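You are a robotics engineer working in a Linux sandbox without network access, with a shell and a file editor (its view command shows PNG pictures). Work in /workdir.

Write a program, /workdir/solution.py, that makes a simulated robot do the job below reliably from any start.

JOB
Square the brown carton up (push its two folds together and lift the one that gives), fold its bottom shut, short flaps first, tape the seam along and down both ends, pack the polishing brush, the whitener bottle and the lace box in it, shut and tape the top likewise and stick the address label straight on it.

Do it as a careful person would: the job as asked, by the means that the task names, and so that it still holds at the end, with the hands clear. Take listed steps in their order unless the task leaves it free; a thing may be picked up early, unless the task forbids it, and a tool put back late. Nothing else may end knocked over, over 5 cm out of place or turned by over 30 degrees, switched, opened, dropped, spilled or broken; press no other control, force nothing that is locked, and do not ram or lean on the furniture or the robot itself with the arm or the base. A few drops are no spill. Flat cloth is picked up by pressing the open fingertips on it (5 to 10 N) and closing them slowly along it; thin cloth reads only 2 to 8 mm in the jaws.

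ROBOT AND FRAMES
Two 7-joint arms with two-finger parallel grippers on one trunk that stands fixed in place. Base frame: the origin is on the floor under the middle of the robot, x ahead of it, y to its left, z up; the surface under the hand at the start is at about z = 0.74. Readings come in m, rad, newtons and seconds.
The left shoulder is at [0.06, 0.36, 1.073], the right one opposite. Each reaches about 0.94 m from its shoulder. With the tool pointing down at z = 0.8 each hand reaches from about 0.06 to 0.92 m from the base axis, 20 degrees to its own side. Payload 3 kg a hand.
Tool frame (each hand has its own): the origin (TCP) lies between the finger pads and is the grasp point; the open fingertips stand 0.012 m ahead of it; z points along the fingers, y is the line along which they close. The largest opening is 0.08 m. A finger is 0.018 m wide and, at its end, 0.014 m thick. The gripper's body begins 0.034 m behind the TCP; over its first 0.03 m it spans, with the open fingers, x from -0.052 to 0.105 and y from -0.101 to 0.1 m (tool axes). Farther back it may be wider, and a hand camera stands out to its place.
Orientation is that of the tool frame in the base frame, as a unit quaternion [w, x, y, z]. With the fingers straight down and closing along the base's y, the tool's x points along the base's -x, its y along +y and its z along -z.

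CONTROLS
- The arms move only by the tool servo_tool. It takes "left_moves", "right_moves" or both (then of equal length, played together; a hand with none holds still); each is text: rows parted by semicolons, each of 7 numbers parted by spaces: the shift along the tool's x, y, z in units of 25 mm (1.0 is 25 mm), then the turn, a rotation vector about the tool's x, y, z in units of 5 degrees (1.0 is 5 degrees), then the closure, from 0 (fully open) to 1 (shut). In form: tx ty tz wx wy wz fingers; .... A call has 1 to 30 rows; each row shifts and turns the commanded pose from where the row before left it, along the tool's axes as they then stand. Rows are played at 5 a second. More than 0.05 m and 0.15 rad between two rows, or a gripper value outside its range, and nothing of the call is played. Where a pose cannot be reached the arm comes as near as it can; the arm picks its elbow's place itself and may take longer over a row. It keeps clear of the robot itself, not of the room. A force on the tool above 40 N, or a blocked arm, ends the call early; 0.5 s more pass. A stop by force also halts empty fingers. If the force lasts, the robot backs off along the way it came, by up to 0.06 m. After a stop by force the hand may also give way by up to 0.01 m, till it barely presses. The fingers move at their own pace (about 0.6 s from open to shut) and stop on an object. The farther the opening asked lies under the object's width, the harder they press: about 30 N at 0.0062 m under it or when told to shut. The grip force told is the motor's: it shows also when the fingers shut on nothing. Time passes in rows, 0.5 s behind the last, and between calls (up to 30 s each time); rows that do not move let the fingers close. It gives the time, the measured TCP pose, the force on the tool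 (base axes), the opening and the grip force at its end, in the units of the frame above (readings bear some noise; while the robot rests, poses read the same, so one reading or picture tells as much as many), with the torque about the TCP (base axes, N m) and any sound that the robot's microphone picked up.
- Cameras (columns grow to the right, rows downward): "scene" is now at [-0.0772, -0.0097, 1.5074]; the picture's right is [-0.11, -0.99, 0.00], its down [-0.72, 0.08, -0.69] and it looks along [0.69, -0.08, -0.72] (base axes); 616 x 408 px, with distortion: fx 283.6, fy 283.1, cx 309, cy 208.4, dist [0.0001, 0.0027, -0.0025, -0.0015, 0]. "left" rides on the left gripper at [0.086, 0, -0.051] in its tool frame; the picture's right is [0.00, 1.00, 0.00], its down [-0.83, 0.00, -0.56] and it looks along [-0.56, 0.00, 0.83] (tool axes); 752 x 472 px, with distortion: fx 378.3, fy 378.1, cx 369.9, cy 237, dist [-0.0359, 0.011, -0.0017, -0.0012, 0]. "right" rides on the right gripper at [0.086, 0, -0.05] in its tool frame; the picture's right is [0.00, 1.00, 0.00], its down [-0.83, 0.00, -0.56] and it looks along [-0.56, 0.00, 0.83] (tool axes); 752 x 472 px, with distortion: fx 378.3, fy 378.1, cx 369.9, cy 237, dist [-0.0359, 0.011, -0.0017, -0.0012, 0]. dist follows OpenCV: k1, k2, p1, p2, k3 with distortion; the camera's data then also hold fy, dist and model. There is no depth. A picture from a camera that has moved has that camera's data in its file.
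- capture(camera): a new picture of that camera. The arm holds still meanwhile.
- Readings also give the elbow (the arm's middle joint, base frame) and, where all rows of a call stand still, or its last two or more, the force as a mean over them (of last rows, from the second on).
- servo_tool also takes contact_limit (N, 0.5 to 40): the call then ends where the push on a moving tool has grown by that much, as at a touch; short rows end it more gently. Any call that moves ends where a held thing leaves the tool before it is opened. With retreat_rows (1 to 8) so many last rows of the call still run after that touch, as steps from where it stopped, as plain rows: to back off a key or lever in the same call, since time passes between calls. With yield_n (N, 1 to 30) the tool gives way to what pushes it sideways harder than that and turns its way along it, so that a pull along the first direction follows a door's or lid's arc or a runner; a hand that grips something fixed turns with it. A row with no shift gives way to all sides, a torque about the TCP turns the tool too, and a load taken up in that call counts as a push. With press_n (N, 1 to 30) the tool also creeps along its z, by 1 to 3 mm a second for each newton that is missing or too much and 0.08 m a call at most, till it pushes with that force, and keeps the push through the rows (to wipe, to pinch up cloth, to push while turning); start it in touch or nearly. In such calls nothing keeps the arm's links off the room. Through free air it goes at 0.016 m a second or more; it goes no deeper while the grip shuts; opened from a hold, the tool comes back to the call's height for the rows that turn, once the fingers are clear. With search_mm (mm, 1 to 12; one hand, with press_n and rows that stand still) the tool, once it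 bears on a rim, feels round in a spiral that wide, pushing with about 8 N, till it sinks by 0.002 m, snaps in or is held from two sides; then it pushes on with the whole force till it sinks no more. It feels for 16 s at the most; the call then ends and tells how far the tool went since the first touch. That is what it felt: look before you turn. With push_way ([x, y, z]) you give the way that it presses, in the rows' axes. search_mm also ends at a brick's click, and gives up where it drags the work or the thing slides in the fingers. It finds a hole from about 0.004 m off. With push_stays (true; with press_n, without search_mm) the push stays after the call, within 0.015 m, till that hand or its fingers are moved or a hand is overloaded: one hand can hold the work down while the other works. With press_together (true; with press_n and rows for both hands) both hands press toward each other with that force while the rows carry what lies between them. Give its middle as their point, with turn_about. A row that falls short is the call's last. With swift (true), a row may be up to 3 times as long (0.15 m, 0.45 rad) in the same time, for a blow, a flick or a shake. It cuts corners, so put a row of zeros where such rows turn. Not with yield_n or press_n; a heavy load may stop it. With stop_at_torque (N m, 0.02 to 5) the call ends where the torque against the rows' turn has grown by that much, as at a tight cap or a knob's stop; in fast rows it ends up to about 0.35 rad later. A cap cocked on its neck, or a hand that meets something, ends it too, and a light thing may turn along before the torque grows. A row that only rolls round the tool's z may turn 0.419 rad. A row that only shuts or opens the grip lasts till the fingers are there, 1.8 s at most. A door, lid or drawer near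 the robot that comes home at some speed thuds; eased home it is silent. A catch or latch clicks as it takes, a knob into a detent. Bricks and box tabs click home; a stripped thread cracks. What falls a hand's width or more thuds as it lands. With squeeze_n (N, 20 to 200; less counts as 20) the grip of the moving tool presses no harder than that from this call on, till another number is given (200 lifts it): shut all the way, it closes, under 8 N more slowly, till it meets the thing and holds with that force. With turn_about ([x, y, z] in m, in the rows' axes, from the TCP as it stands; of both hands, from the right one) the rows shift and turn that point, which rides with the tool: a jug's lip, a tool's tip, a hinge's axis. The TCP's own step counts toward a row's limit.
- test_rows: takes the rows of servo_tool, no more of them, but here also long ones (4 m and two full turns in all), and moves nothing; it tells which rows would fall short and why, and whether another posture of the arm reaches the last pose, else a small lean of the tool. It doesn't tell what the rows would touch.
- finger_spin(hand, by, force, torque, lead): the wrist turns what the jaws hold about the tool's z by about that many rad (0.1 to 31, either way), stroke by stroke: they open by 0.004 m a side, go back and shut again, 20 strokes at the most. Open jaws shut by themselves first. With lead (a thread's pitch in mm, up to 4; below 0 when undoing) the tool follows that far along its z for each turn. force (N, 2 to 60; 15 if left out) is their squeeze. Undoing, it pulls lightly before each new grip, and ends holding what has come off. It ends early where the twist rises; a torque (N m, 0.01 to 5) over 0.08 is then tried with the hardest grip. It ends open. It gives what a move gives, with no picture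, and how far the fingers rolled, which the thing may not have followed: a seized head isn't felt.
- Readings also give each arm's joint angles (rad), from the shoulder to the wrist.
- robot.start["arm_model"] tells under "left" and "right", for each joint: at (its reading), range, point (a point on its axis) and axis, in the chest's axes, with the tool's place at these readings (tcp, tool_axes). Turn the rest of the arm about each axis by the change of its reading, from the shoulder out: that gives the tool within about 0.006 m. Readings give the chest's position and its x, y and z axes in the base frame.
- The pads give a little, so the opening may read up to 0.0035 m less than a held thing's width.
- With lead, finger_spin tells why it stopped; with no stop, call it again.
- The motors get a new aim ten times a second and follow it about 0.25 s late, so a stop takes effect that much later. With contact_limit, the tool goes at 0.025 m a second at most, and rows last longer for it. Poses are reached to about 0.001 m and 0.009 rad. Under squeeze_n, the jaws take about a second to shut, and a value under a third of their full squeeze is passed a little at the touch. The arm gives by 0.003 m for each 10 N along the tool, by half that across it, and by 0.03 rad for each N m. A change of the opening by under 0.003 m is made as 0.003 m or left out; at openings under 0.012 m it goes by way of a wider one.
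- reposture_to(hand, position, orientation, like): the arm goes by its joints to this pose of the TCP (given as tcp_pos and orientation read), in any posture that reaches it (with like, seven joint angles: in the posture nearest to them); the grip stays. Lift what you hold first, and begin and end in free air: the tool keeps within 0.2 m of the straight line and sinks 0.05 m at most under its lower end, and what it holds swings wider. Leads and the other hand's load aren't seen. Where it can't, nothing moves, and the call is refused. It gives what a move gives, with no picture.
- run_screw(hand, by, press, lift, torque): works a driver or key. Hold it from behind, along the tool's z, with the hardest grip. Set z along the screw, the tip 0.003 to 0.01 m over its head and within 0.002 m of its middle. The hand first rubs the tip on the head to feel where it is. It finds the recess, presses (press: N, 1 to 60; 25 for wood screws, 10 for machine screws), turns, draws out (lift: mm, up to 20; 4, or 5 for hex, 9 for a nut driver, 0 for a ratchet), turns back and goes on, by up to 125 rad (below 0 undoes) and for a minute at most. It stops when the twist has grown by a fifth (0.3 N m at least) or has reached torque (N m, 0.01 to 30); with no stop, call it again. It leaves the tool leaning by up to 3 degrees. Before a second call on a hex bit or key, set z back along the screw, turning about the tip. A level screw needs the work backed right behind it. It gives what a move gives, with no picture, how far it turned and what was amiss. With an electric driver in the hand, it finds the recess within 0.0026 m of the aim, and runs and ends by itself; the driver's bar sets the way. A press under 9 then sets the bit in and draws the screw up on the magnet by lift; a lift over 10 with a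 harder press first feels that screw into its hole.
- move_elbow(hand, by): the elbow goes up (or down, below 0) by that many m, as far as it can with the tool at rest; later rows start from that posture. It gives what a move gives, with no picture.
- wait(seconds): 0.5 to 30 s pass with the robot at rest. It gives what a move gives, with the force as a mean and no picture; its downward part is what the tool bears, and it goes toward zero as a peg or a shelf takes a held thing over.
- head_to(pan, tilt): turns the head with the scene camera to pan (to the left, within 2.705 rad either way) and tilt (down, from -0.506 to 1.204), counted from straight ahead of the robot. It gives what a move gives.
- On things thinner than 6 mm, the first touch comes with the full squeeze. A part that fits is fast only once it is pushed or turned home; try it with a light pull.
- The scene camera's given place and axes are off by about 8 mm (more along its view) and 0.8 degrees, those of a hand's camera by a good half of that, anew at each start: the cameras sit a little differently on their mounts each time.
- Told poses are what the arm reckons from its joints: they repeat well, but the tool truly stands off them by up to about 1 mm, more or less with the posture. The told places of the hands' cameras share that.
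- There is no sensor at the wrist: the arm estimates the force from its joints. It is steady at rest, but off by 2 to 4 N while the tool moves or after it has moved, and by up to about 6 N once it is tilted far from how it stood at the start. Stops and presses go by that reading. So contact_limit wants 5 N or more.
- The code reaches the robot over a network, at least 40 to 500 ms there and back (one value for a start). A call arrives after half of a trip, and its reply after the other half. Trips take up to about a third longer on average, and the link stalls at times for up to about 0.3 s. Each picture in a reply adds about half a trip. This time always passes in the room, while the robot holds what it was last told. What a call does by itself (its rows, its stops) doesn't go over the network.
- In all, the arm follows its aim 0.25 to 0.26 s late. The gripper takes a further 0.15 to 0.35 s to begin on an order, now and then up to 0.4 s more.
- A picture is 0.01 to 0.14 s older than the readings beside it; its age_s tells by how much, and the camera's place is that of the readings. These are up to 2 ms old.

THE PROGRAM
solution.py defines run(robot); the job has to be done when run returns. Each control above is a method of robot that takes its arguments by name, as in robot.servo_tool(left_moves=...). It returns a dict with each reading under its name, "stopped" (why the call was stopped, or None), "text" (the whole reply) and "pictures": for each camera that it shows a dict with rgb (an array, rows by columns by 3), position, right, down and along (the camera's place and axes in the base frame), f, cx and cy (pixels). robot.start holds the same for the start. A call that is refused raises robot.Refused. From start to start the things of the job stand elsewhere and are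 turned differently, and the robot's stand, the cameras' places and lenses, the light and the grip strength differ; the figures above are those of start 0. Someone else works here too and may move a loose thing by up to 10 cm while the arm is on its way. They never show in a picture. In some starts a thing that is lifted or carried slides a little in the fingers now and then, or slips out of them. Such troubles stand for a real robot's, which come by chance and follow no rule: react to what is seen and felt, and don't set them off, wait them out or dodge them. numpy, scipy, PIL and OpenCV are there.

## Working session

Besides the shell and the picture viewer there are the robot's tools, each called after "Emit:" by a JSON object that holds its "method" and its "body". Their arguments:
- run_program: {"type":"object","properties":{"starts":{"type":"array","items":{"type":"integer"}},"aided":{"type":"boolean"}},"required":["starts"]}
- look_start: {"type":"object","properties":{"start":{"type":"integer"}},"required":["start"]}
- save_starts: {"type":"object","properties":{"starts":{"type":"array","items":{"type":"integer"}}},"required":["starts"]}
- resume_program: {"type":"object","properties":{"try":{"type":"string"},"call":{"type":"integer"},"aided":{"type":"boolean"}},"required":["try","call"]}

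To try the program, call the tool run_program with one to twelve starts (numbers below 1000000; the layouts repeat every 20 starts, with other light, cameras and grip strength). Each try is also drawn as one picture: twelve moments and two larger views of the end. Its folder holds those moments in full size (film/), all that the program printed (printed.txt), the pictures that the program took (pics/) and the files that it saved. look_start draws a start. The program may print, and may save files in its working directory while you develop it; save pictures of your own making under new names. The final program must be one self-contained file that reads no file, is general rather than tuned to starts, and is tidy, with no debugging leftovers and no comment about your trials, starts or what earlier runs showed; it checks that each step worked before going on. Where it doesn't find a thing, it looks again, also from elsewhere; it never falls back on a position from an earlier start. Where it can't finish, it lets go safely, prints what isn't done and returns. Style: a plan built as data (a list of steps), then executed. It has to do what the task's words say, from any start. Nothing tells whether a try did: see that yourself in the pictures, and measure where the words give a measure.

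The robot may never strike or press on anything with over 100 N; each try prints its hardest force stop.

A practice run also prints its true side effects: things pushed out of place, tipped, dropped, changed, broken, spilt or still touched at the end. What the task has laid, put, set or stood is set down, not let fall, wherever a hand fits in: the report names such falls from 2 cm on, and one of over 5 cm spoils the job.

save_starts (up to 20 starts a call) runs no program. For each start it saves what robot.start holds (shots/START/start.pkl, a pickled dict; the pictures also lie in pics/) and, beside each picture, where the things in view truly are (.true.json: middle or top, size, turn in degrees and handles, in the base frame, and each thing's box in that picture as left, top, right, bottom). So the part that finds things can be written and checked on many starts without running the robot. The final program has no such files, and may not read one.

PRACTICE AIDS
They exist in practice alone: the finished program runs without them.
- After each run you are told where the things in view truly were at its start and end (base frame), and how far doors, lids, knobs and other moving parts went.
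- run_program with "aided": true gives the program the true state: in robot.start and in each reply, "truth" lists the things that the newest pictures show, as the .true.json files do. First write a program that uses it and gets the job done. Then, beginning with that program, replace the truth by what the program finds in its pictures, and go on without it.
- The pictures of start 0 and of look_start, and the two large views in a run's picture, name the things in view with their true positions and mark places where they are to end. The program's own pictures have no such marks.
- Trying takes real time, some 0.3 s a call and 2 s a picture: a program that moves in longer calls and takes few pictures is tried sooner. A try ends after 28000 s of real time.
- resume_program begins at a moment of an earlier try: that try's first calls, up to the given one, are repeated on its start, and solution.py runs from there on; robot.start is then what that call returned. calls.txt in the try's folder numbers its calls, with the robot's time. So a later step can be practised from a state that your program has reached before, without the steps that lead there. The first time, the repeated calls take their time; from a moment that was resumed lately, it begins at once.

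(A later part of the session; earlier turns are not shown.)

```bash
cd /workdir && cat parts/30_planner.py parts/40_hands.py
```

```text
# ---------------------------------------------------------------- choosing postures

Way = namedtuple("Way", "poses side cost note", defaults=(0, 0.0, None))
Choice = namedtuple("Choice", "way postures balls merit")
THOROUGH = 60


def merit(slack, room):
    """1 and more is comfortable, below 0 is impossible."""
    slack, room = (slack - 0.04) / 0.2, room / 0.02
    return np.minimum(np.minimum(slack, room), 1) + 0.1 * np.clip(slack, 0, 3) + 0.05 * np.clip(room, 0, 3)


class Planner:
    """Picks, among several ways to do a step, the one that leaves the arms most room."""

    def __init__(self, start):
        chest = np.array(start["chest position"])
        self.arms = {h: Arm(start["arm_model"][h], chest) for h in HANDS}
        self.random = np.random.default_rng(0)
        self.shunned = {h: [] for h in HANDS}

    def seeds(self, hand, targets, each):
        arm = self.arms[hand]
        n = len(targets) * each
        q = self.random.uniform([0, -0.6, -1.5, 1.2, -2.2, 0.4, arm.low[6] + 0.5],
                                [0, 0.9, 1.5, 2.6, 2.2, 2.2, arm.high[6] - 0.5], (n, 7))
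        offset = np.repeat(targets, each, 0) - arm.point[0]
        q[:, 0] = arm.axis[0, 2] * np.arctan2(offset[:, 1], offset[:, 0]) - 0.7 * q[:, 2]
        return np.clip(q, arm.low, arm.high)

    def rate(self, hand, ways, blocks, bulk=(), load=NO_LOAD, each=12, close=()):
        """Follows all ways from several postures, best first.

        Nothing may touch the blocks, only fingers and load the bulk, and only the hand what is close.
        """
        arm = self.arms[hand]
        p = np.array([[pose.p for pose in way.poses] for way in ways])
        R = np.array([[pose.R for pose in way.poses] for way in ways])
        centres, radii = hand_balls(p, R, [[pose.gap for pose in way.poses] for way in ways], load)
        body = slice(FINGER_BALLS, len(HAND_RADII))
        hand_room = np.minimum(2 * clearance(centres, radii, [TRUNK, *blocks]),
                               3 * clearance(centres[..., body, :], radii[body], [FLOOR, *bulk]) + 0.012).min(1)
        index = np.flatnonzero(hand_room > 0)
        if not len(index):
            return []
        middle = p.shape[1] // 2
        q = self.seeds(hand, p[index, middle], each)
        index = np.repeat(index, each)
        q, miss = arm.solve(q, p[index, middle], R[index, middle], 14, ease=0.15)
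        track = q[:, None]
        for k in (*range(middle - 1, -1, -1), *range(1, p.shape[1]), None):
            good = (miss < 0.003) & (arm.slack(q) > 0.04)
            index, track = index[good], track[good]
            if not len(index):
                return []
            if k is not None:
                q, miss = arm.solve(track[:, -1], p[index, k], R[index, k], 3)
                miss += np.abs(q - track[:, -1]).max(1) > 1.0
                track = np.concatenate([track, q[:, None]], 1)
        track = track[:, middle:]
        room = arm.room(track, (centres[index], radii), [FLOOR, *blocks, *bulk, *close]).min(1)
        worth = merit(np.minimum(arm.slack(track), 4 * arm.agility(track)).min(1), np.minimum(room, hand_room[index]))
        worth -= np.array([way.cost for way in ways])[index] * (worth > 0) * np.minimum(worth, 1)
        worth *= 1 - 0.04 * np.abs(track[:, 0, :3]).sum(1)
        for posture in self.shunned[hand]:
            worth *= np.where(np.abs(track - posture).max(2).min(1) < 0.3, 0.4, 1)
        links, link_radii = arm.balls(track)
        return [Choice(ways[index[i]], track[i],
                       (np.concatenate([links[i], centres[index[i]]], 1), np.concatenate([link_radii, radii])),
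                       worth[i]) for i in np.argsort(-worth) if worth[i] > 0]

    def connect(self, hand, begin, end, free):
        """A chain of postures from begin to end whose legs are free, from two trees that grow towards each other, or None."""
        trees = [[[begin]], [[end]]]
        for tried in range(50):
            own, other = trees[::1 - 2 * (tried % 2)]
            tips, far_tips = (np.array([branch[-1] for branch in tree]) for tree in (own, other))
            aims = begin + (end - begin) * self.random.uniform(0, 1, (40, 1)) + self.random.normal(0, 0.3 + 0.02 * tried, (40, 7))
            roots = np.linalg.norm(aims[:, None] - tips, axis=2).argmin(1)
            steps = aims - tips[roots]
            new = tips[roots] + steps * self.random.uniform(0.2, 0.9, (40, 1)) / np.linalg.norm(steps, axis=1, keepdims=True)
            good = (self.arms[hand].slack(new) > 0.12) & free(tips[roots], new, 8)
            own += [own[root] + [q] for root, q in zip(roots[good], new[good])]
            facing = np.linalg.norm(new[good, None] - far_tips, axis=2).argmin(1)
            for k in np.flatnonzero(free(new[good], far_tips[facing])):
                chain = own[len(tips) + k] + other[facing[k]][::-1]
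                return chain[::1 - 2 * (tried % 2)]
        return None

    @staticmethod
    def pair(lefts, rights, keep=14):
        """The best two choices, one for each hand, that belong together and keep clear of each other."""
        best, best_merit = None, 0
        for side in {choice.way.side for choice in lefts}:
            L, R = (varied([c for c in choices if c.way.side == side], keep) for choices in (lefts, rights))
            if not L or not R:
                continue
            right_balls = np.array([c.balls[0] for c in R])
            for left in L:
                if left.merit <= best_merit:
                    break
                room = between(*left.balls, right_balls, R[0].balls[1]).min(1)
                own = np.array([c.merit for c in R])
                worth = np.minimum(np.minimum(own, left.merit), room / 0.02) + 0.01 * (own + left.merit) * (room > 0)
                if worth.max() > best_merit:
                    best, best_merit = {"left": left, "right": R[worth.argmax()]}, worth.max()
        return best_merit, best


def beside(choices, centres, radii):
    """The merit and the best of the choices, given another arm that may be at any of some places (n x m x 3)."""
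    best = (0, None)
    for choice in choices:
        if choice.merit <= best[0]:
            break
        room = between(choice.balls[0][:, None], choice.balls[1], centres, radii).min()
        best = max(best, (min(choice.merit, room / 0.02), choice), key=lambda rated: rated[0])
    return best


def varied(choices, keep):
    """The best few choices, leaving out those that repeat a way in nearly the same posture."""
    kept = []
    for choice in choices:
        if all(c.way is not choice.way or np.abs(c.postures[0] - choice.postures[0]).max() > 0.45 for c in kept):
            kept.append(choice)
            if len(kept) == keep:
                break
    return kept


# ---------------------------------------------------------------- moving

class Hands:
    """Drives both arms and keeps track of what they were told."""

    def __init__(self, robot):
        self.robot = robot
        self.planner = Planner(robot.start)
        self.now = robot.start
        self.aim = {h: self.pose(h) for h in HANDS}
        self.load = {h: NO_LOAD for h in HANDS}
        self.trail = []

    def pose(self, hand):
        w, x, y, z = self.now[hand + "_orientation"]
        return Pose(np.array(self.now[hand + "_tcp_pos"]), Rotation.from_quat([x, y, z, w]).as_matrix(),
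                    self.now[hand + "_finger_gap"])

    def posture(self, hand):
        return np.array(self.now[hand + "_joint angles"])

    def force(self, hand):
        return np.array(self.now[hand + "_contact_force"])

    def torque(self, hand):
        return np.array(self.now[hand + "_torque"])

    def gap(self, hand):
        return self.now[hand + "_finger_gap"]

    def wait(self, seconds):
        self.now = self.robot.wait(seconds=seconds)

    def follow(self, tracks, step=0.04, swing=0.13, hold=0, **options):
        """Takes the hands through their poses together. Tells whether a touch ended it early."""
        rows = {h: [self.aim[h]] for h in tracks}
        for goals in zip(*tracks.values()):
            legs = {h: (rows[h][-1], goal, Rotation.from_matrix(rows[h][-1].R.T @ goal.R).as_rotvec())
                    for h, goal in zip(tracks, goals)}
            count = max(math.ceil(max(np.linalg.norm(b.p - a.p) / step, np.linalg.norm(w) / swing, 0.5) - 1e-6)
                        for a, b, w in legs.values())
            for h, (a, b, w) in legs.items():
                rows[h] += [Pose(a.p + (b.p - a.p) * k, a.R @ Rotation.from_rotvec(w * k).as_matrix(), b.gap)
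                            for k in np.arange(1, count + 1) / count]
        for h in rows:
            rows[h] += [rows[h][-1]] * hold
        for first in range(0, len(next(iter(rows.values()))) - 1, 30):
            part = {h: rows[h][first:first + 31] for h in rows}
            self.now = self.robot.servo_tool(**{h + "_moves": self.text(part[h]) for h in part}, **options)
            short = "out of reach" in self.now["text"]
            passed = [{**self.aim, **dict(zip(part, poses))} for poses in zip(*part.values())]
            if short or self.now["stopped"]:
                del passed[2 + np.argmin([sum(math.dist(aims[h].p, self.pose(h).p) for h in part) for aims in passed[1:]]):]
                passed[-1].update({h: self.pose(h)._replace(gap=passed[-1][h].gap) for h in part})
            self.trail += passed[:-1]
            self.aim = passed[-1]
            if "contact_limit" in options and "changed by" in (self.now["stopped"] or ""):
                return True
            if short or self.now["stopped"]:
                self.fail({h: self.posture(h) for h in part},
                          self.now["stopped"] or next(line for line in self.now["text"].split("\n") if "out of reach" in line))
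        return False

    def fail(self, postures, why):
        """Gives a move up, and has the planner prefer other postures from now on."""
        for hand, posture in postures.items():
            self.planner.shunned[hand].append(posture)
        raise Trouble(why)

    @staticmethod
    def text(poses):
        rows = []
        for a, b in zip(poses, poses[1:]):
            spin = Rotation.from_matrix(a.R.T @ b.R).as_rotvec(degrees=True) / 5
            closure = min(1.0, max(0.0, 1 - b.gap / OPEN))
            rows.append(" ".join(f"{v:.5f}" for v in (*(a.R.T @ (b.p - a.p) / 0.025), *spin, closure)))
        return ";".join(rows)

    def play(self, tracks, first, last=None, **options):
        return self.follow({h: poses[first:last] for h, poses in tracks.items()}, **options)

    def move(self, hand, *poses, **options):
        return self.follow({hand: poses}, **options)

    def shift(self, hand, by, gap=None, **options):
        return self.move(hand, shifted(self.aim[hand], by, gap), **options)

    def grip(self, gaps, hold=3, **options):
        self.follow({h: [self.aim[h]._replace(gap=gap)] for h, gap in gaps.items()}, hold=hold, **options)

    def back_out(self, holding):
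        """Goes back along the way that the hands came from free air; those that hold something stay shut."""
        trail = self.trail[::-1]
        try:
            if trail:
                self.follow({h: [aims[h]._replace(gap=0.0) if h in holding else aims[h] for aims in trail] for h in HANDS})
        except Trouble:
            self.grip({h: 0.0 if h in holding else min(self.gap(h) + 0.02, OPEN) for h in HANDS})
            self.follow({h: [shifted(self.aim[h], 0.07 * Z)] for h in HANDS}, step=0.01)
        finally:
            self.trail = []

    def alight(self, poses):
        """Comes down on something hard, so slowly at last that it does not knock."""
        self.follow({h: [shifted(pose, 0.02 * Z)] for h, pose in poses.items()}, step=0.02)
        self.follow({h: [shifted(pose, 0.007 * Z)] for h, pose in poses.items()}, step=0.005)
        self.follow({h: [pose] for h, pose in poses.items()}, step=0.0012, hold=1)

    def feel_down(self, hand, pose, above, below):
        """Lowers the hand until it bears on something near a pose. Gives the height of the first touch over that pose."""
        self.move(hand, shifted(pose, above * Z), step=0.01, hold=1)
        free = self.force(hand)[2]
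        while self.force(hand)[2] < free + 6:
            if self.aim[hand].p[2] < pose.p[2] - below:
                raise Trouble(f"the {hand} hand felt nothing")
            self.shift(hand, -0.003 * Z, hold=1)
        return self.aim[hand].p[2] + (self.force(hand)[2] - free) / STIFFNESS - pose.p[2]

    def balls(self, hand, q):
        """Balls that cover an arm, its hand and its load in postures q (n x 7)."""
        arm = self.planner.arms[hand]
        _, _, p, R = arm.forward(q)
        own = hand_balls(p, R, np.full(len(q), max(self.gap(hand), self.aim[hand].gap)), self.load[hand])
        links = arm.balls(q)
        return own, (np.concatenate([links[0], own[0]], 1), np.concatenate([links[1], own[1]]))

    def all_balls(self):
        sets = [self.planner.arms["left"].bases]
        for h in HANDS:
            centres, radii = self.balls(h, self.posture(h)[None])[1]
            sets.append((centres[0], radii))
        return [np.concatenate(column) for column in zip(*sets)]

    def rooms(self, hand, q, other, blocks):
        """For postures (n x 7), the clearance from the robot itself, from the other arm and from each block."""
        own, whole = self.balls(hand, q)
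        return np.column_stack([self.planner.arms[hand].room(q, own, []),
                                between(*whole, *self.balls(OTHER[hand], other[None])[1]) - 0.01,
                                *(clearance(*whole, [block]) for block in (TRUNK, *blocks))])

    def route(self, hand, begin, end, other, blocks):
        """Postures to pass through so that the arm gets from begin to end clear of everything, or None."""
        if np.abs(end - begin).max() < 0.02:
            return [end]
        ends = np.array([begin, end])
        tight = self.rooms(hand, ends, other, blocks)
        if tight[1].min() < -0.0105:
            return None

        def free(a, b, samples=22):
            line = (a[..., None, :] + (b - a)[..., None, :] * np.linspace(0, 1, samples)[:, None]).reshape(-1, 7)
            away = np.linalg.norm((line[:, None] - ends)[..., :6], axis=2)
            needed = np.minimum((tight - 0.004 + 0.015 * away[..., None]).min(1), 0.03)
            return (self.rooms(hand, line, other, blocks) > needed).reshape(-1, samples * tight.shape[1]).all(1)

        path = [begin, end] if free(begin, end)[0] else self.planner.connect(hand, begin, end, free)
        stops = [0]
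        while path and stops[-1] < len(path) - 1:
            beyond = free(path[stops[-1]], np.array(path[stops[-1] + 1:]))
            stops.append(stops[-1] + 1 + np.flatnonzero(beyond).max(initial=0))
        return path and [path[k] for k in stops[1:]]

    def swing(self, hand, end, pose=None, halvings=1):
        """Goes to a posture by the joints, in legs short enough to stay on the checked line. Tells whether it could."""
        begin = self.posture(hand)
        _, _, p, R = self.planner.arms[hand].forward(np.linspace(begin, end, 9))
        far = np.abs((end - begin) * vec(1, 1, 1, 1, 0.7, 0.7, 0.4)).max()
        if far < 0.01 and not pose:
            return True
        if far < 1 and p[:, 2].min() > p[::8, 2].min() - 0.03 and np.linalg.norm(p[4] - p[::8].mean(0)) < 0.12:
            p, R, _ = pose or (p[-1], R[-1], None)
            x, y, z, w = Rotation.from_matrix(R).as_quat()
            try:
                self.now = self.robot.reposture_to(hand=hand, position=p.tolist(), orientation=[w, x, y, z], like=end.tolist())
            except self.robot.Refused:
                halvings -= 1
            else:
                self.aim[hand] = (self.pose(hand) if self.now["stopped"] else Pose(p, R, 0))._replace(gap=self.aim[hand].gap)
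                if self.now["stopped"]:
                    self.fail({hand: end}, self.now["stopped"])
                return np.abs(self.posture(hand) - end).max() < 0.25
        return halvings >= 0 and self.swing(hand, (begin + end) / 2, None, halvings) and self.swing(hand, end, pose, halvings)

    def parkings(self, hand):
        """Postures high up on the arm's own side: the usual one, one farther out and one drawn in."""
        arm = self.planner.arms[hand]
        p = np.array([(0.42, 0.4, 1.2), (0.42, 0.6, 1.25), (0.3, 0.5, 1.35)]) * (1, -arm.inward, 1)
        return arm.solve(np.tile(vec(0, -0.2, 0, 2.0, 0, 1.2, 0), (3, 1)), p, tool_axes(-Z, -X), 12)[0]

    def parked_balls(self, hand):
        return self.balls(hand, self.parkings(hand)[:1])[1]

    def moves_to(self, choices, blocks, busy):
        """Postures that take the arms, one at a time, to where their choices begin. One without parks, unless it is busy."""
        stations = [np.array([self.posture(h)] if h == busy else
                             [self.posture(h), *self.parkings(h), *(choices[h].postures[:1] if h in choices else ())])
                    for h in HANDS]
        goal = tuple(len(own) - 1 if h in choices or h == busy else 1 for h, own in zip(HANDS, stations))

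        def effort(a, b):
            return sum(1 + np.linalg.norm(own[i] - own[j]) for own, i, j in zip(stations, a, b) if i != j)

        queue, moves = [(0, 0, (0, 0), (0, 0), 0)], {}
        while queue and goal not in moves:
            _, spent, before, state, k = heapq.heappop(queue)
            if state in moves:
                continue
            route = self.route(HANDS[k], stations[k][before[k]], stations[k][state[k]], stations[1 - k][state[1 - k]],
                               [FLOOR, *blocks]) if moves else []
            if route is not None:
                moves[state] = moves.get(before, []) + [(HANDS[k], q) for q in route]
                for k, own in enumerate(stations):
                    for after in ((*state[:k], i, *state[k + 1:]) for i in range(1, len(own))):
                        far = spent + effort(state, after)
                        heapq.heappush(queue, (far + effort(after, goal), far, state, after, k))
        return moves.get(goal)

    def rehearse(self, tracks):
        """Asks the robot whether it can follow the tracks, before they are begun."""
        if any(len(poses) > 1 for poses in tracks.values()):
            verdict = self.robot.test_rows(**{h + "_moves": self.text(poses) for h, poses in tracks.items()})["text"]
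            if "every row is in reach" not in verdict:
                self.fail({h: self.posture(h) for h in tracks}, verdict)

    def take_up(self, choices, blocks, busy=None):
        def pose_at(hand, q):
            return choices[hand].way.poses[0] if hand in choices and (q == choices[hand].postures[0]).all() else None

        self.trail = []
        for _ in range(4):
            moves = self.moves_to(choices, blocks, busy)
            if moves and all(self.swing(hand, q, pose_at(hand, q)) for hand, q in moves):
                return self.rehearse({h: [self.aim[h], *choice.way.poses[1:31]] for h, choice in choices.items()})
        self.fail({h: choice.postures[0] for h, choice in choices.items()}, "the arms found no free way")

    def park(self, blocks, busy=None):
        self.take_up({}, blocks, busy)
```

```bash
cd /workdir && cat parts/44_views.py parts/46_carton.py
```

```text
# ---------------------------------------------------------------- pictures

class View:
    """An undistorted picture with its camera's place, the colours relative to the table's, and what the arms hide."""

    def __init__(self, picture, mount, balls):
        self.mount = mount
        self.told_place = np.array(picture["position"])
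        self.told_axes = np.column_stack([picture[axis] for axis in ("right", "down", "along")])
        self.focus = vec(picture["f"], picture.get("fy", picture["f"]))
        self.centre = vec(picture["cx"], picture["cy"])
        K = np.array([[self.focus[0], 0, self.centre[0]], [0, self.focus[1], self.centre[1]], [0, 0, 1]])
        rgb = cv2.undistort(np.asarray(picture["rgb"], np.float32), K, np.array(picture.get("dist", np.zeros(5))))
        self.size = np.array(rgb.shape[1::-1])
        red, green, blue = np.moveaxis(np.log(cv2.GaussianBlur(rgb, (0, 0), 0.8) + 8), 2, 0)
        colour = np.dstack([green, red - green, blue - green])
        self.rays = self.ray(np.dstack(np.meshgrid(*(np.arange(n) for n in self.size))))
        self.arm_depth = self.depth_of(*balls)
        wood = (np.abs(colour - vec(4.9, 0.1, -0.35)) < vec(1.1, 0.22, 0.26)).all(2) & (self.arm_depth > 2)
        self.colour = (colour - (np.median(colour[wood], 0) if wood.any() else 0)).astype(np.float32)
        self.redness = redness = self.colour[..., 1] - 0.5 * self.colour[..., 2]
        self.tone = np.dstack([2 * np.exp(self.colour[..., 0] / 2), 2.5 * redness])
        self.card = np.interp(cv2.GaussianBlur(redness, (0, 0), 1.2), (-0.08, 0, 0.04, 0.1, 0.16), (-1, 0, 1, 1, -1))

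    def camera(self):
        """The camera's place and axes, set right by what is known of its mount."""
        return (self.told_place + self.told_axes @ self.mount[:3],
                self.told_axes @ cv2.Rodrigues(self.mount[3:].copy())[0])

    def ray(self, pixels):
        flat = (pixels - self.centre) / self.focus
        rays = np.concatenate([flat, np.ones_like(flat[..., :1])], -1) @ self.camera()[1].T
        return rays / np.linalg.norm(rays, axis=-1, keepdims=True)

    def project(self, points):
        place, axes = self.camera()
        own = (points - place) @ axes
        return own[..., :2] / np.maximum(own[..., 2:], 0.01) * self.focus + self.centre

    def on_level(self, rays, z):
        place = self.camera()[0]
        return place + rays * (z - place[2]) / np.minimum(rays[..., 2:], -1e-3)

    def depth_of(self, centres, radii):
        """For each pixel, how far away the nearest of the balls is."""
        offsets = centres - self.camera()[0]
        far = np.linalg.norm(offsets, axis=1)
        apart = far > radii + 0.035
        offsets, far, radii = offsets[apart], far[apart], radii[apart] + 0.004 + 0.012 * far[apart]
        hit = self.rays[2::4, 2::4] @ offsets.T > np.sqrt(far ** 2 - radii ** 2)
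        return cv2.resize(np.where(hit, far - radii, 9).min(2, initial=9), self.size, interpolation=cv2.INTER_NEAREST)

    def sample(self, image, pixels):
        flat = pixels.reshape(len(pixels), -1, 2).astype(np.float32)
        values = cv2.remap(image.astype(np.float32, copy=False), flat, None, cv2.INTER_LINEAR)
        return values.reshape(pixels.shape[:-1] + image.shape[2:])

    def shows(self, points):
        """Whether points lie in the picture and in front of the arms."""
        depth = self.sample(cv2.erode(self.arm_depth, np.ones((3, 3))), self.project(points))
        return depth > np.linalg.norm(points - self.camera()[0], axis=-1)


# ---------------------------------------------------------------- the loose things

Kind = namedtuple("Kind", "parts colour yaws")
Sighting = namedtuple("Sighting", "pose view outline match seen")


def prism(x, y, length, width, low, high, rounding=0.0):
    """The corners of an upright block or cylinder that stands on the table, in its thing's axes."""
    corners = [vec(x + np.sign(cos(a)) * (length / 2 - rounding), y + np.sign(sin(a)) * (width / 2 - rounding), 0)
               + rounding * heading(a) for a in (np.arange(7.5, 360, 15) if rounding else range(45, 360, 90))]
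    return np.array([corner + (TABLE + z) * Z for corner in corners for z in (low, high)])


def white(light, red, blue):
    return (light > np.maximum(-0.35, cv2.dilate(light, np.ones((7, 7))) - 0.5)) & (blue > 0.11) & (abs(red + 0.11) < 0.14)


BRUSH, BOTTLE, BOX, LABEL = "polishing brush", "whitener bottle", "lace box", "address label"
GUN, LEAFLET = "tape gun", "leaflet"
GOODS = (BOX, BRUSH, BOTTLE)
SYMMETRY = {BOX: 180, BRUSH: 180, BOTTLE: 0.01, LABEL: 180, GUN: 360}
KINDS = {
    BOX: Kind([prism(0, 0, 0.085, 0.048, 0.001, 0.03)],
              lambda light, red, blue: (red > 0.17) & (red - blue > 0.38), (-60, 0, 60)),
    BRUSH: Kind([prism(0, 0, 0.118, 0.041, 0.021, 0.035, 0.011)],
                lambda light, red, blue: (red + 0.5 * blue > 0.085) & (red < 0.4) & (blue > -0.13) & (red > 0.02),
                (-60, 0, 60)),
    BOTTLE: Kind([prism(0, 0, 0.028, 0.028, 0.0555, 0.071, 0.014)], lambda light, red, blue: red < -0.3, (0,)),
    GUN: Kind([prism(0.036, 0.0095, 0.074, 0.074, 0.0535, 0.0545, 0.037),
               prism(-0.087, -0.017, 0.129, 0.02, 0.016, 0.044, 0.004)],
              lambda light, red, blue: (red > 0.36) & (blue > -0.12) | (red > 0.1) & (blue > 0.14), range(0, 360, 60)),
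    LABEL: Kind([prism(0, 0, 0.114, 0.076, 0.0745, 0.075)], white, (-30, 0, 30)),
    LEAFLET: Kind([np.array([(x, y, z) for y in (-0.21, 0.21) for x, z in ((0, TABLE), (0.1, 1.03))])], white, (0,)),
}


def posed(points, pose):
    """Points of a thing that stands at (x, y, yaw)."""
    return points @ turn(Z, pose[2]).T + vec(pose[0], pose[1], 0)


def hulls(view, kind, pose):
    flat = [view.project(posed(part, pose)) for part in kind.parts]
    return [points[cv2.convexHull(points.astype(np.float32), returnPoints=False)[:, 0]] for points in flat]


def misfit(view, kind, pose, outline):
    """How many pixels the outline lies outside of the thing, less an even spread that blur accounts for."""
    distances = []
    for hull in hulls(view, kind, pose):
        sides = np.roll(hull, -1, 0) - hull
        normals = sides[:, ::-1] * (1, -1) / (np.linalg.norm(sides, axis=1, keepdims=True) + 1e-9)
        distances.append((outline @ normals.T - (hull * normals).sum(1)).max(1))
    distances = np.min(distances, 0)
    return distances - np.clip(np.average(distances, weights=1 / (1 + (distances / 2) ** 4)), -1.5, 1.5)


def shape_of(view, outlines):
    mask = np.zeros(view.arm_depth.shape, np.uint8)
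    for outline in outlines:
        cv2.fillConvexPoly(mask, np.clip(outline, -5000, 5000).round().astype(np.int32), 1)
    return mask > 0


def grown(mask, by=1):
    return cv2.dilate(mask.astype(np.uint8), np.ones((2 * by + 1, 2 * by + 1))) > 0


def sightings(view, kind, free):
    """Every patch of the kind's colour in the free part of a picture, with the pose that fits it, the best first."""
    inner = cv2.erode(free.astype(np.uint8), np.ones((5, 5)), borderValue=0)
    mask = cv2.morphologyEx((kind.colour(*np.moveaxis(view.colour, 2, 0)) & free).astype(np.uint8),
                            cv2.MORPH_CLOSE, np.ones((3, 3)))
    mask = cv2.morphologyEx(mask, cv2.MORPH_OPEN, np.ones((3, 3)))
    corners = np.concatenate(kind.parts)
    middle, reach = corners.mean(0), np.linalg.norm(np.ptp(corners, axis=0)[:2])
    patches = [c[:, 0] for c in cv2.findContours(mask, cv2.RETR_EXTERNAL, cv2.CHAIN_APPROX_NONE)[0] if len(c) > 14]
    places = np.array([view.on_level(view.ray(patch.mean(0)), middle[2]) for patch in patches])
    found = []
    for patch, place in zip(patches, places):
        group = [patch] if len(kind.parts) == 1 else [
            p for p, other in zip(patches, places) if np.linalg.norm(other - place) < 0.7 * reach]
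        outline = np.concatenate(group)
        spread = view.on_level(view.ray(outline), middle[2])
        outline = outline[inner[outline[:, 1], outline[:, 0]] > 0].astype(float)
        if len(outline) < 12 or not 0.4 < np.linalg.norm(np.ptp(spread, axis=0)) / reach < 2.6:
            continue
        outline = outline[::1 + len(outline) // 90]
        fits = [least_squares(lambda pose: misfit(view, kind, pose, outline),
                              [*(spread.mean(0) - turn(Z, yaw) @ middle)[:2], yaw], x_scale=(0.01, 0.01, 10),
                              loss="soft_l1", max_nfev=12) for yaw in kind.yaws]
        pose = least_squares(lambda pose: misfit(view, kind, pose, outline), min(fits, key=lambda f: f.cost).x,
                             x_scale=(0.01, 0.01, 10), loss="cauchy", max_nfev=20).x
        pose[2] = wrap(pose[2])
        shapes = hulls(view, kind, pose)
        model, filled = shape_of(view, shapes) & free, cv2.fillPoly(np.zeros_like(mask), group, 1) > 0
        found.append(Sighting(pose, view, outline, (model & grown(filled) | filled & grown(model)).sum() / (model | filled).sum(),
                              model.sum() / (1 + sum(cv2.contourArea(shape.astype(np.float32)) for shape in shapes))))
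    return sorted(found, key=lambda s: -s.match * min(1, s.seen + 0.2))


def table_top(view):
    """The table, from where its wood begins ahead of the robot and ends to the right."""
    xs, ys = np.arange(0.1, 1.3, 0.004), np.arange(0.3, -1.4, -0.01)
    grid = np.stack(np.broadcast_arrays(xs[:, None], ys, TABLE), -1)
    light, red, blue = np.moveaxis(view.sample(view.colour, view.project(grid)), 2, 0)
    shown = view.shows(grid)
    wood = (light > -0.45) & (np.abs(red) < 0.12) & (np.abs(blue) < 0.1) & shown
    ahead = ys > -0.45
    rows = np.flatnonzero(wood[:, ahead].sum(1) > 0.5 * np.maximum(shown[:, ahead].sum(1), 20))
    if not len(rows):
        raise Trouble("the table is not to be seen")
    front = xs[rows[0]]
    deep = (xs > front + 0.25) & (xs < front + 0.6)
    right = ys[np.flatnonzero(wood[deep].sum(0) > 0.3 * np.maximum(shown[deep].sum(0), 10))[-1]]
    return upright_block((front + 0.34, right + 1.0), 0, 0.68, 2.0, TABLE - 0.04, TABLE)


def calibrate(seen, mounts):
    """Adjusts the cameras' mounts so that all sightings of each thing agree. Gives the things' poses."""
    names = list(seen)
    spread = np.concatenate([np.repeat((0.006, 0.01) if camera == "scene" else (0.003, 0.005), 3) for camera in mounts])

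    def residuals(numbers):
        for mount, values in zip(mounts.values(), numbers[:18].reshape(3, 6)):
            mount[:] = values
        misses = [misfit(s.view, KINDS[name], pose, s.outline) for name, pose in zip(names, numbers[18:].reshape(-1, 3))
                  for s in seen[name]]
        return np.concatenate([numbers[:18] / spread]
                              + [np.sign(m) * np.sqrt(np.log1p(m ** 2) * 20 / len(m)) for m in misses])

    numbers = np.concatenate([np.zeros(18)] + [np.median([s.pose for s in seen[name]], 0) for name in names])
    scale = np.concatenate([spread, np.tile((0.005, 0.005, 3), len(names))])
    numbers = least_squares(residuals, numbers, x_scale=scale, max_nfev=40, ftol=1e-4).x
    residuals(numbers)
    return dict(zip(names, numbers[18:].reshape(-1, 3)))

# ---------------------------------------------------------------- the carton

LENGTH, WIDTH, HEIGHT = 0.24, 0.17, 0.101
CARD, FLAP, TAPE = 0.0035, 0.085, 0.048
LYING, BOTTOM_UP, UPRIGHT = "lying", "bottom up", "upright"
SHUT, FOLDED = (90, 90, 90, 90), 36
RIM = {BOTTOM_UP: 0.9255, UPRIGHT: 0.8415}


def face_shares(firsts, seconds):
    """Weights that turn a panel's four corners into a grid of points on it."""
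    return np.array([((1 - a) * (1 - b), a * (1 - b), a * b, (1 - a) * b) for a in firsts for b in seconds])


class Carton(namedtuple("Carton", "stance x y yaw shear flaps", defaults=(90, (0, 0, 0, 0)))):
    """The carton's middle, the heading of its length, the angle between its walls and those of its upper flaps.

    Walls and flaps are counted from the front one, which lies on the side away from `across`.
    """

    @property
    def along(self):
        return heading(self.yaw)

    @property
    def across(self):
        return heading(self.yaw + 90)

    @property
    def middle(self):
        return vec(self.x, self.y, 0)

    @property
    def shut(self):
        return min(self.flaps[::2]) > 78

    def at(self, along, across, up):
        """A point measured from the middle of the standing carton's rim."""
        return self.middle + along * self.along + across * self.across + (RIM[self.stance] + up) * Z

    def frame(self):
        """The middle of the tube and its axes, the last of which runs through it."""
        if self.stance == LYING:
            return (self.middle + (TABLE + CARD + WIDTH * sin(self.shear) / 2) * Z,
                    np.column_stack([self.along, Z, -self.across]))
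        return self.at(0, 0, -HEIGHT / 2), np.column_stack([self.along, self.across, Z])

    def panels(self):
        """The bare outer faces of the walls, the upper flaps and, while they are open, the lower flaps."""
        long, short = LENGTH * X, WIDTH * heading(self.shear)
        corners = np.array([0 * X, long, long + short, short]) - (long + short) / 2
        walls, upper, lower = [], [], []
        bare = (FLAP - TAPE / 2, 0.002) if self.shut else (FLAP, FLAP)
        for k, angle in enumerate(self.flaps):
            a, b = corners[k], corners[(k + 1) % 4]
            run = unit(b - a)
            out, half = cross(run, Z), (HEIGHT / 2 - CARD * (k % 2)) * Z
            walls.append(np.array([a - half, b - half, b + half, a + half]) + CARD * out)
            for flaps, way, fold, reach in ((upper, 1, angle, bare[k % 2]), (lower, -1, 0, FLAP)):
                hinge = np.array([a + 0.002 * run, b - 0.002 * run]) + way * half
                hinge += CARD * (out * cos(fold) + way * Z * sin(fold))
                flaps.append(np.vstack([hinge, hinge[::-1] + reach * (way * Z * cos(fold) - out * sin(fold))]))
        middle, axes = self.frame()
        return np.array(walls + upper + lower * (self.stance != UPRIGHT)) @ axes.T + middle

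    def block(self):
        middle, axes = self.frame()
        own = ((self.panels() - middle) @ axes).reshape(-1, 3)
        return Block(middle + axes @ (own.min(0) + own.max(0)) / 2, axes, np.ptp(own, axis=0) / 2)

    def body(self):
        """The block of the standing carton without its upper flaps and its rim."""
        return lowered(self._replace(flaps=SHUT).block(), 0.012)

    def overhang(self, edge):
        return edge - self.panels()[..., 0].min()

    def points(self):
        return (face_shares(np.linspace(0, 1, 9), (0, 0.5, 1)) @ self.panels()).reshape(-1, 3)

    def room(self, blocks):
        """How far the carton keeps from the blocks."""
        return clearance(self.points(), 0.0, blocks)

    def numbers(self):
        return vec(self.x, self.y, self.yaw, self.shear, *self.flaps)

    def with_numbers(self, numbers):
        return Carton(self.stance, *numbers[:4], tuple(numbers[4:]))


def edge_pieces(view, carton):
    """The visible pieces of the carton's edges, as a function that gives five points of each for any such carton."""
    panels = carton.panels()
    picks = []
    for p, flat in enumerate(view.project(panels)):
        for k in range(4):
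            hinge = k % 2 == 0 if p < 4 else k == 0
            if not hinge or (4 <= p < 8 and carton.flaps[p - 4] > 40) or (p < 4 and k == 0 and carton.stance == UPRIGHT):
                count = round(np.linalg.norm(flat[k] - flat[(k + 1) % 4]) / 16)
                picks += [(p, k, (n + np.linspace(0.1, 0.9, 5)) / count) for n in range(count)]
    p, k, share = (np.array(column) for column in zip(*picks))

    def points(panels):
        return panels[p, k][:, None] + share[..., None] * (panels[p, (k + 1) % 4] - panels[p, k])[:, None]

    marks, eye = points(panels), view.camera()[0]
    visible = view.shows(marks).all(1)
    sight = (eye - marks) / np.linalg.norm(eye - marks, axis=2, keepdims=True)
    for a, b, _, d in panels:
        inverse = np.linalg.inv(np.column_stack([b - a, d - a, unit(cross(b - a, d - a))]))
        own, way = (marks - a) @ inverse.T, sight @ inverse.T
        far = -own[..., 2] / (way[..., 2] + 1e-9)
        hit = own[..., :2] + far[..., None] * way[..., :2]
        visible &= ((far > 0.002) & (np.abs(hit - 0.5) < 0.495).all(2)).sum(1) < 2
    p, k, share = p[visible], k[visible], share[visible]
    return (lambda other: points(other.panels())), p


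def normals_of(pixels):
    run = pixels[..., -1, :] - pixels[..., 0, :]
    return run[..., ::-1] * (1, -1) / (np.linalg.norm(run, axis=-1, keepdims=True) + 1e-9)


def edge_strength(view, pixels, normals):
    """From 0 to 1, how much of an edge the picture shows along each piece."""
    step = view.sample(view.tone, pixels + normals[..., None, :]) - view.sample(view.tone, pixels - normals[..., None, :])
    mean = np.linalg.norm(step.mean(-2), axis=-1)
    return mean / (mean + 0.08)


def carton_scores(view, carton, shifts):
    """How well the picture's edges and colours bear out the carton, for each of some shifts."""
    marks = edge_pieces(view, carton)[0](carton)[:, ::2]
    faces = (face_shares((0.08, 0.5, 0.92), (0.15, 0.85)) @ carton.panels()).reshape(-1, 3)
    faces = faces[view.shows(faces)]
    if min(len(marks), len(faces)) < 8:
        return np.zeros(len(shifts))
    pixels = view.project(marks + shifts[:, None, None])
    return (np.minimum(edge_strength(view, pixels, normals_of(pixels)) / 0.62, 1).mean(1)
            + 0.6 * view.sample(view.card, view.project(faces + shifts[:, None])).mean(1)) / 1.6


def search_carton(view, guesses, reach):
    """The few best of the guesses, each shifted by up to a reach to where it fits the picture best."""
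    steps = np.arange(-reach, reach + 0.001, 0.005)
    shifts = np.array([(x, y, 0) for x in steps for y in steps])
    rated = []
    for guess in guesses:
        scores = carton_scores(view, guess, shifts)
        x, y, _ = shifts[scores.argmax()]
        rated.append((scores.max(), guess._replace(x=guess.x + x, y=guess.y + y)))
    return [guess for _, guess in sorted(rated, key=lambda pair: -pair[0])[:4]]


def refine_carton(view, carton):
    """Draws the carton's edges onto the picture's. Gives the carton and how well it then fits."""
    prior = carton.numbers()
    rigid = carton.shear < 4 or carton.stance == UPRIGHT or carton.shut
    spread = vec(0.02, 0.02, 5, 0.1 if rigid else 5, *[0.3 if carton.stance == LYING else 4] * 4)
    for reach in (4, 2.5, 2):
        points, _ = edge_pieces(view, carton)
        pixels = view.project(points(carton))
        normals = normals_of(pixels)
        offsets = np.arange(-reach, reach + 0.1, 0.25)
        profile = edge_strength(view, pixels + offsets[:, None, None, None] * normals[:, None], normals)
        best = (profile / (1 - profile) * np.exp(-0.5 * (offsets[:, None] / reach) ** 2)).argmax(0)
        weight = profile[best, np.arange(len(best))] * (best > 0) * (best < len(offsets) - 1)
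        found = (pixels[:, 2] * normals).sum(1) + offsets[best]

        def residuals(numbers):
            miss = (view.project(points(carton.with_numbers(numbers))[:, 2]) * normals).sum(1) - found
            return np.concatenate([2 * weight * np.sign(miss) * np.sqrt(np.log1p(miss ** 2)), (numbers - prior) / spread])

        carton = carton.with_numbers(least_squares(residuals, carton.numbers(), x_scale=spread, max_nfev=8).x)
    return carton, carton_scores(view, carton, np.zeros((1, 3)))[0]
```

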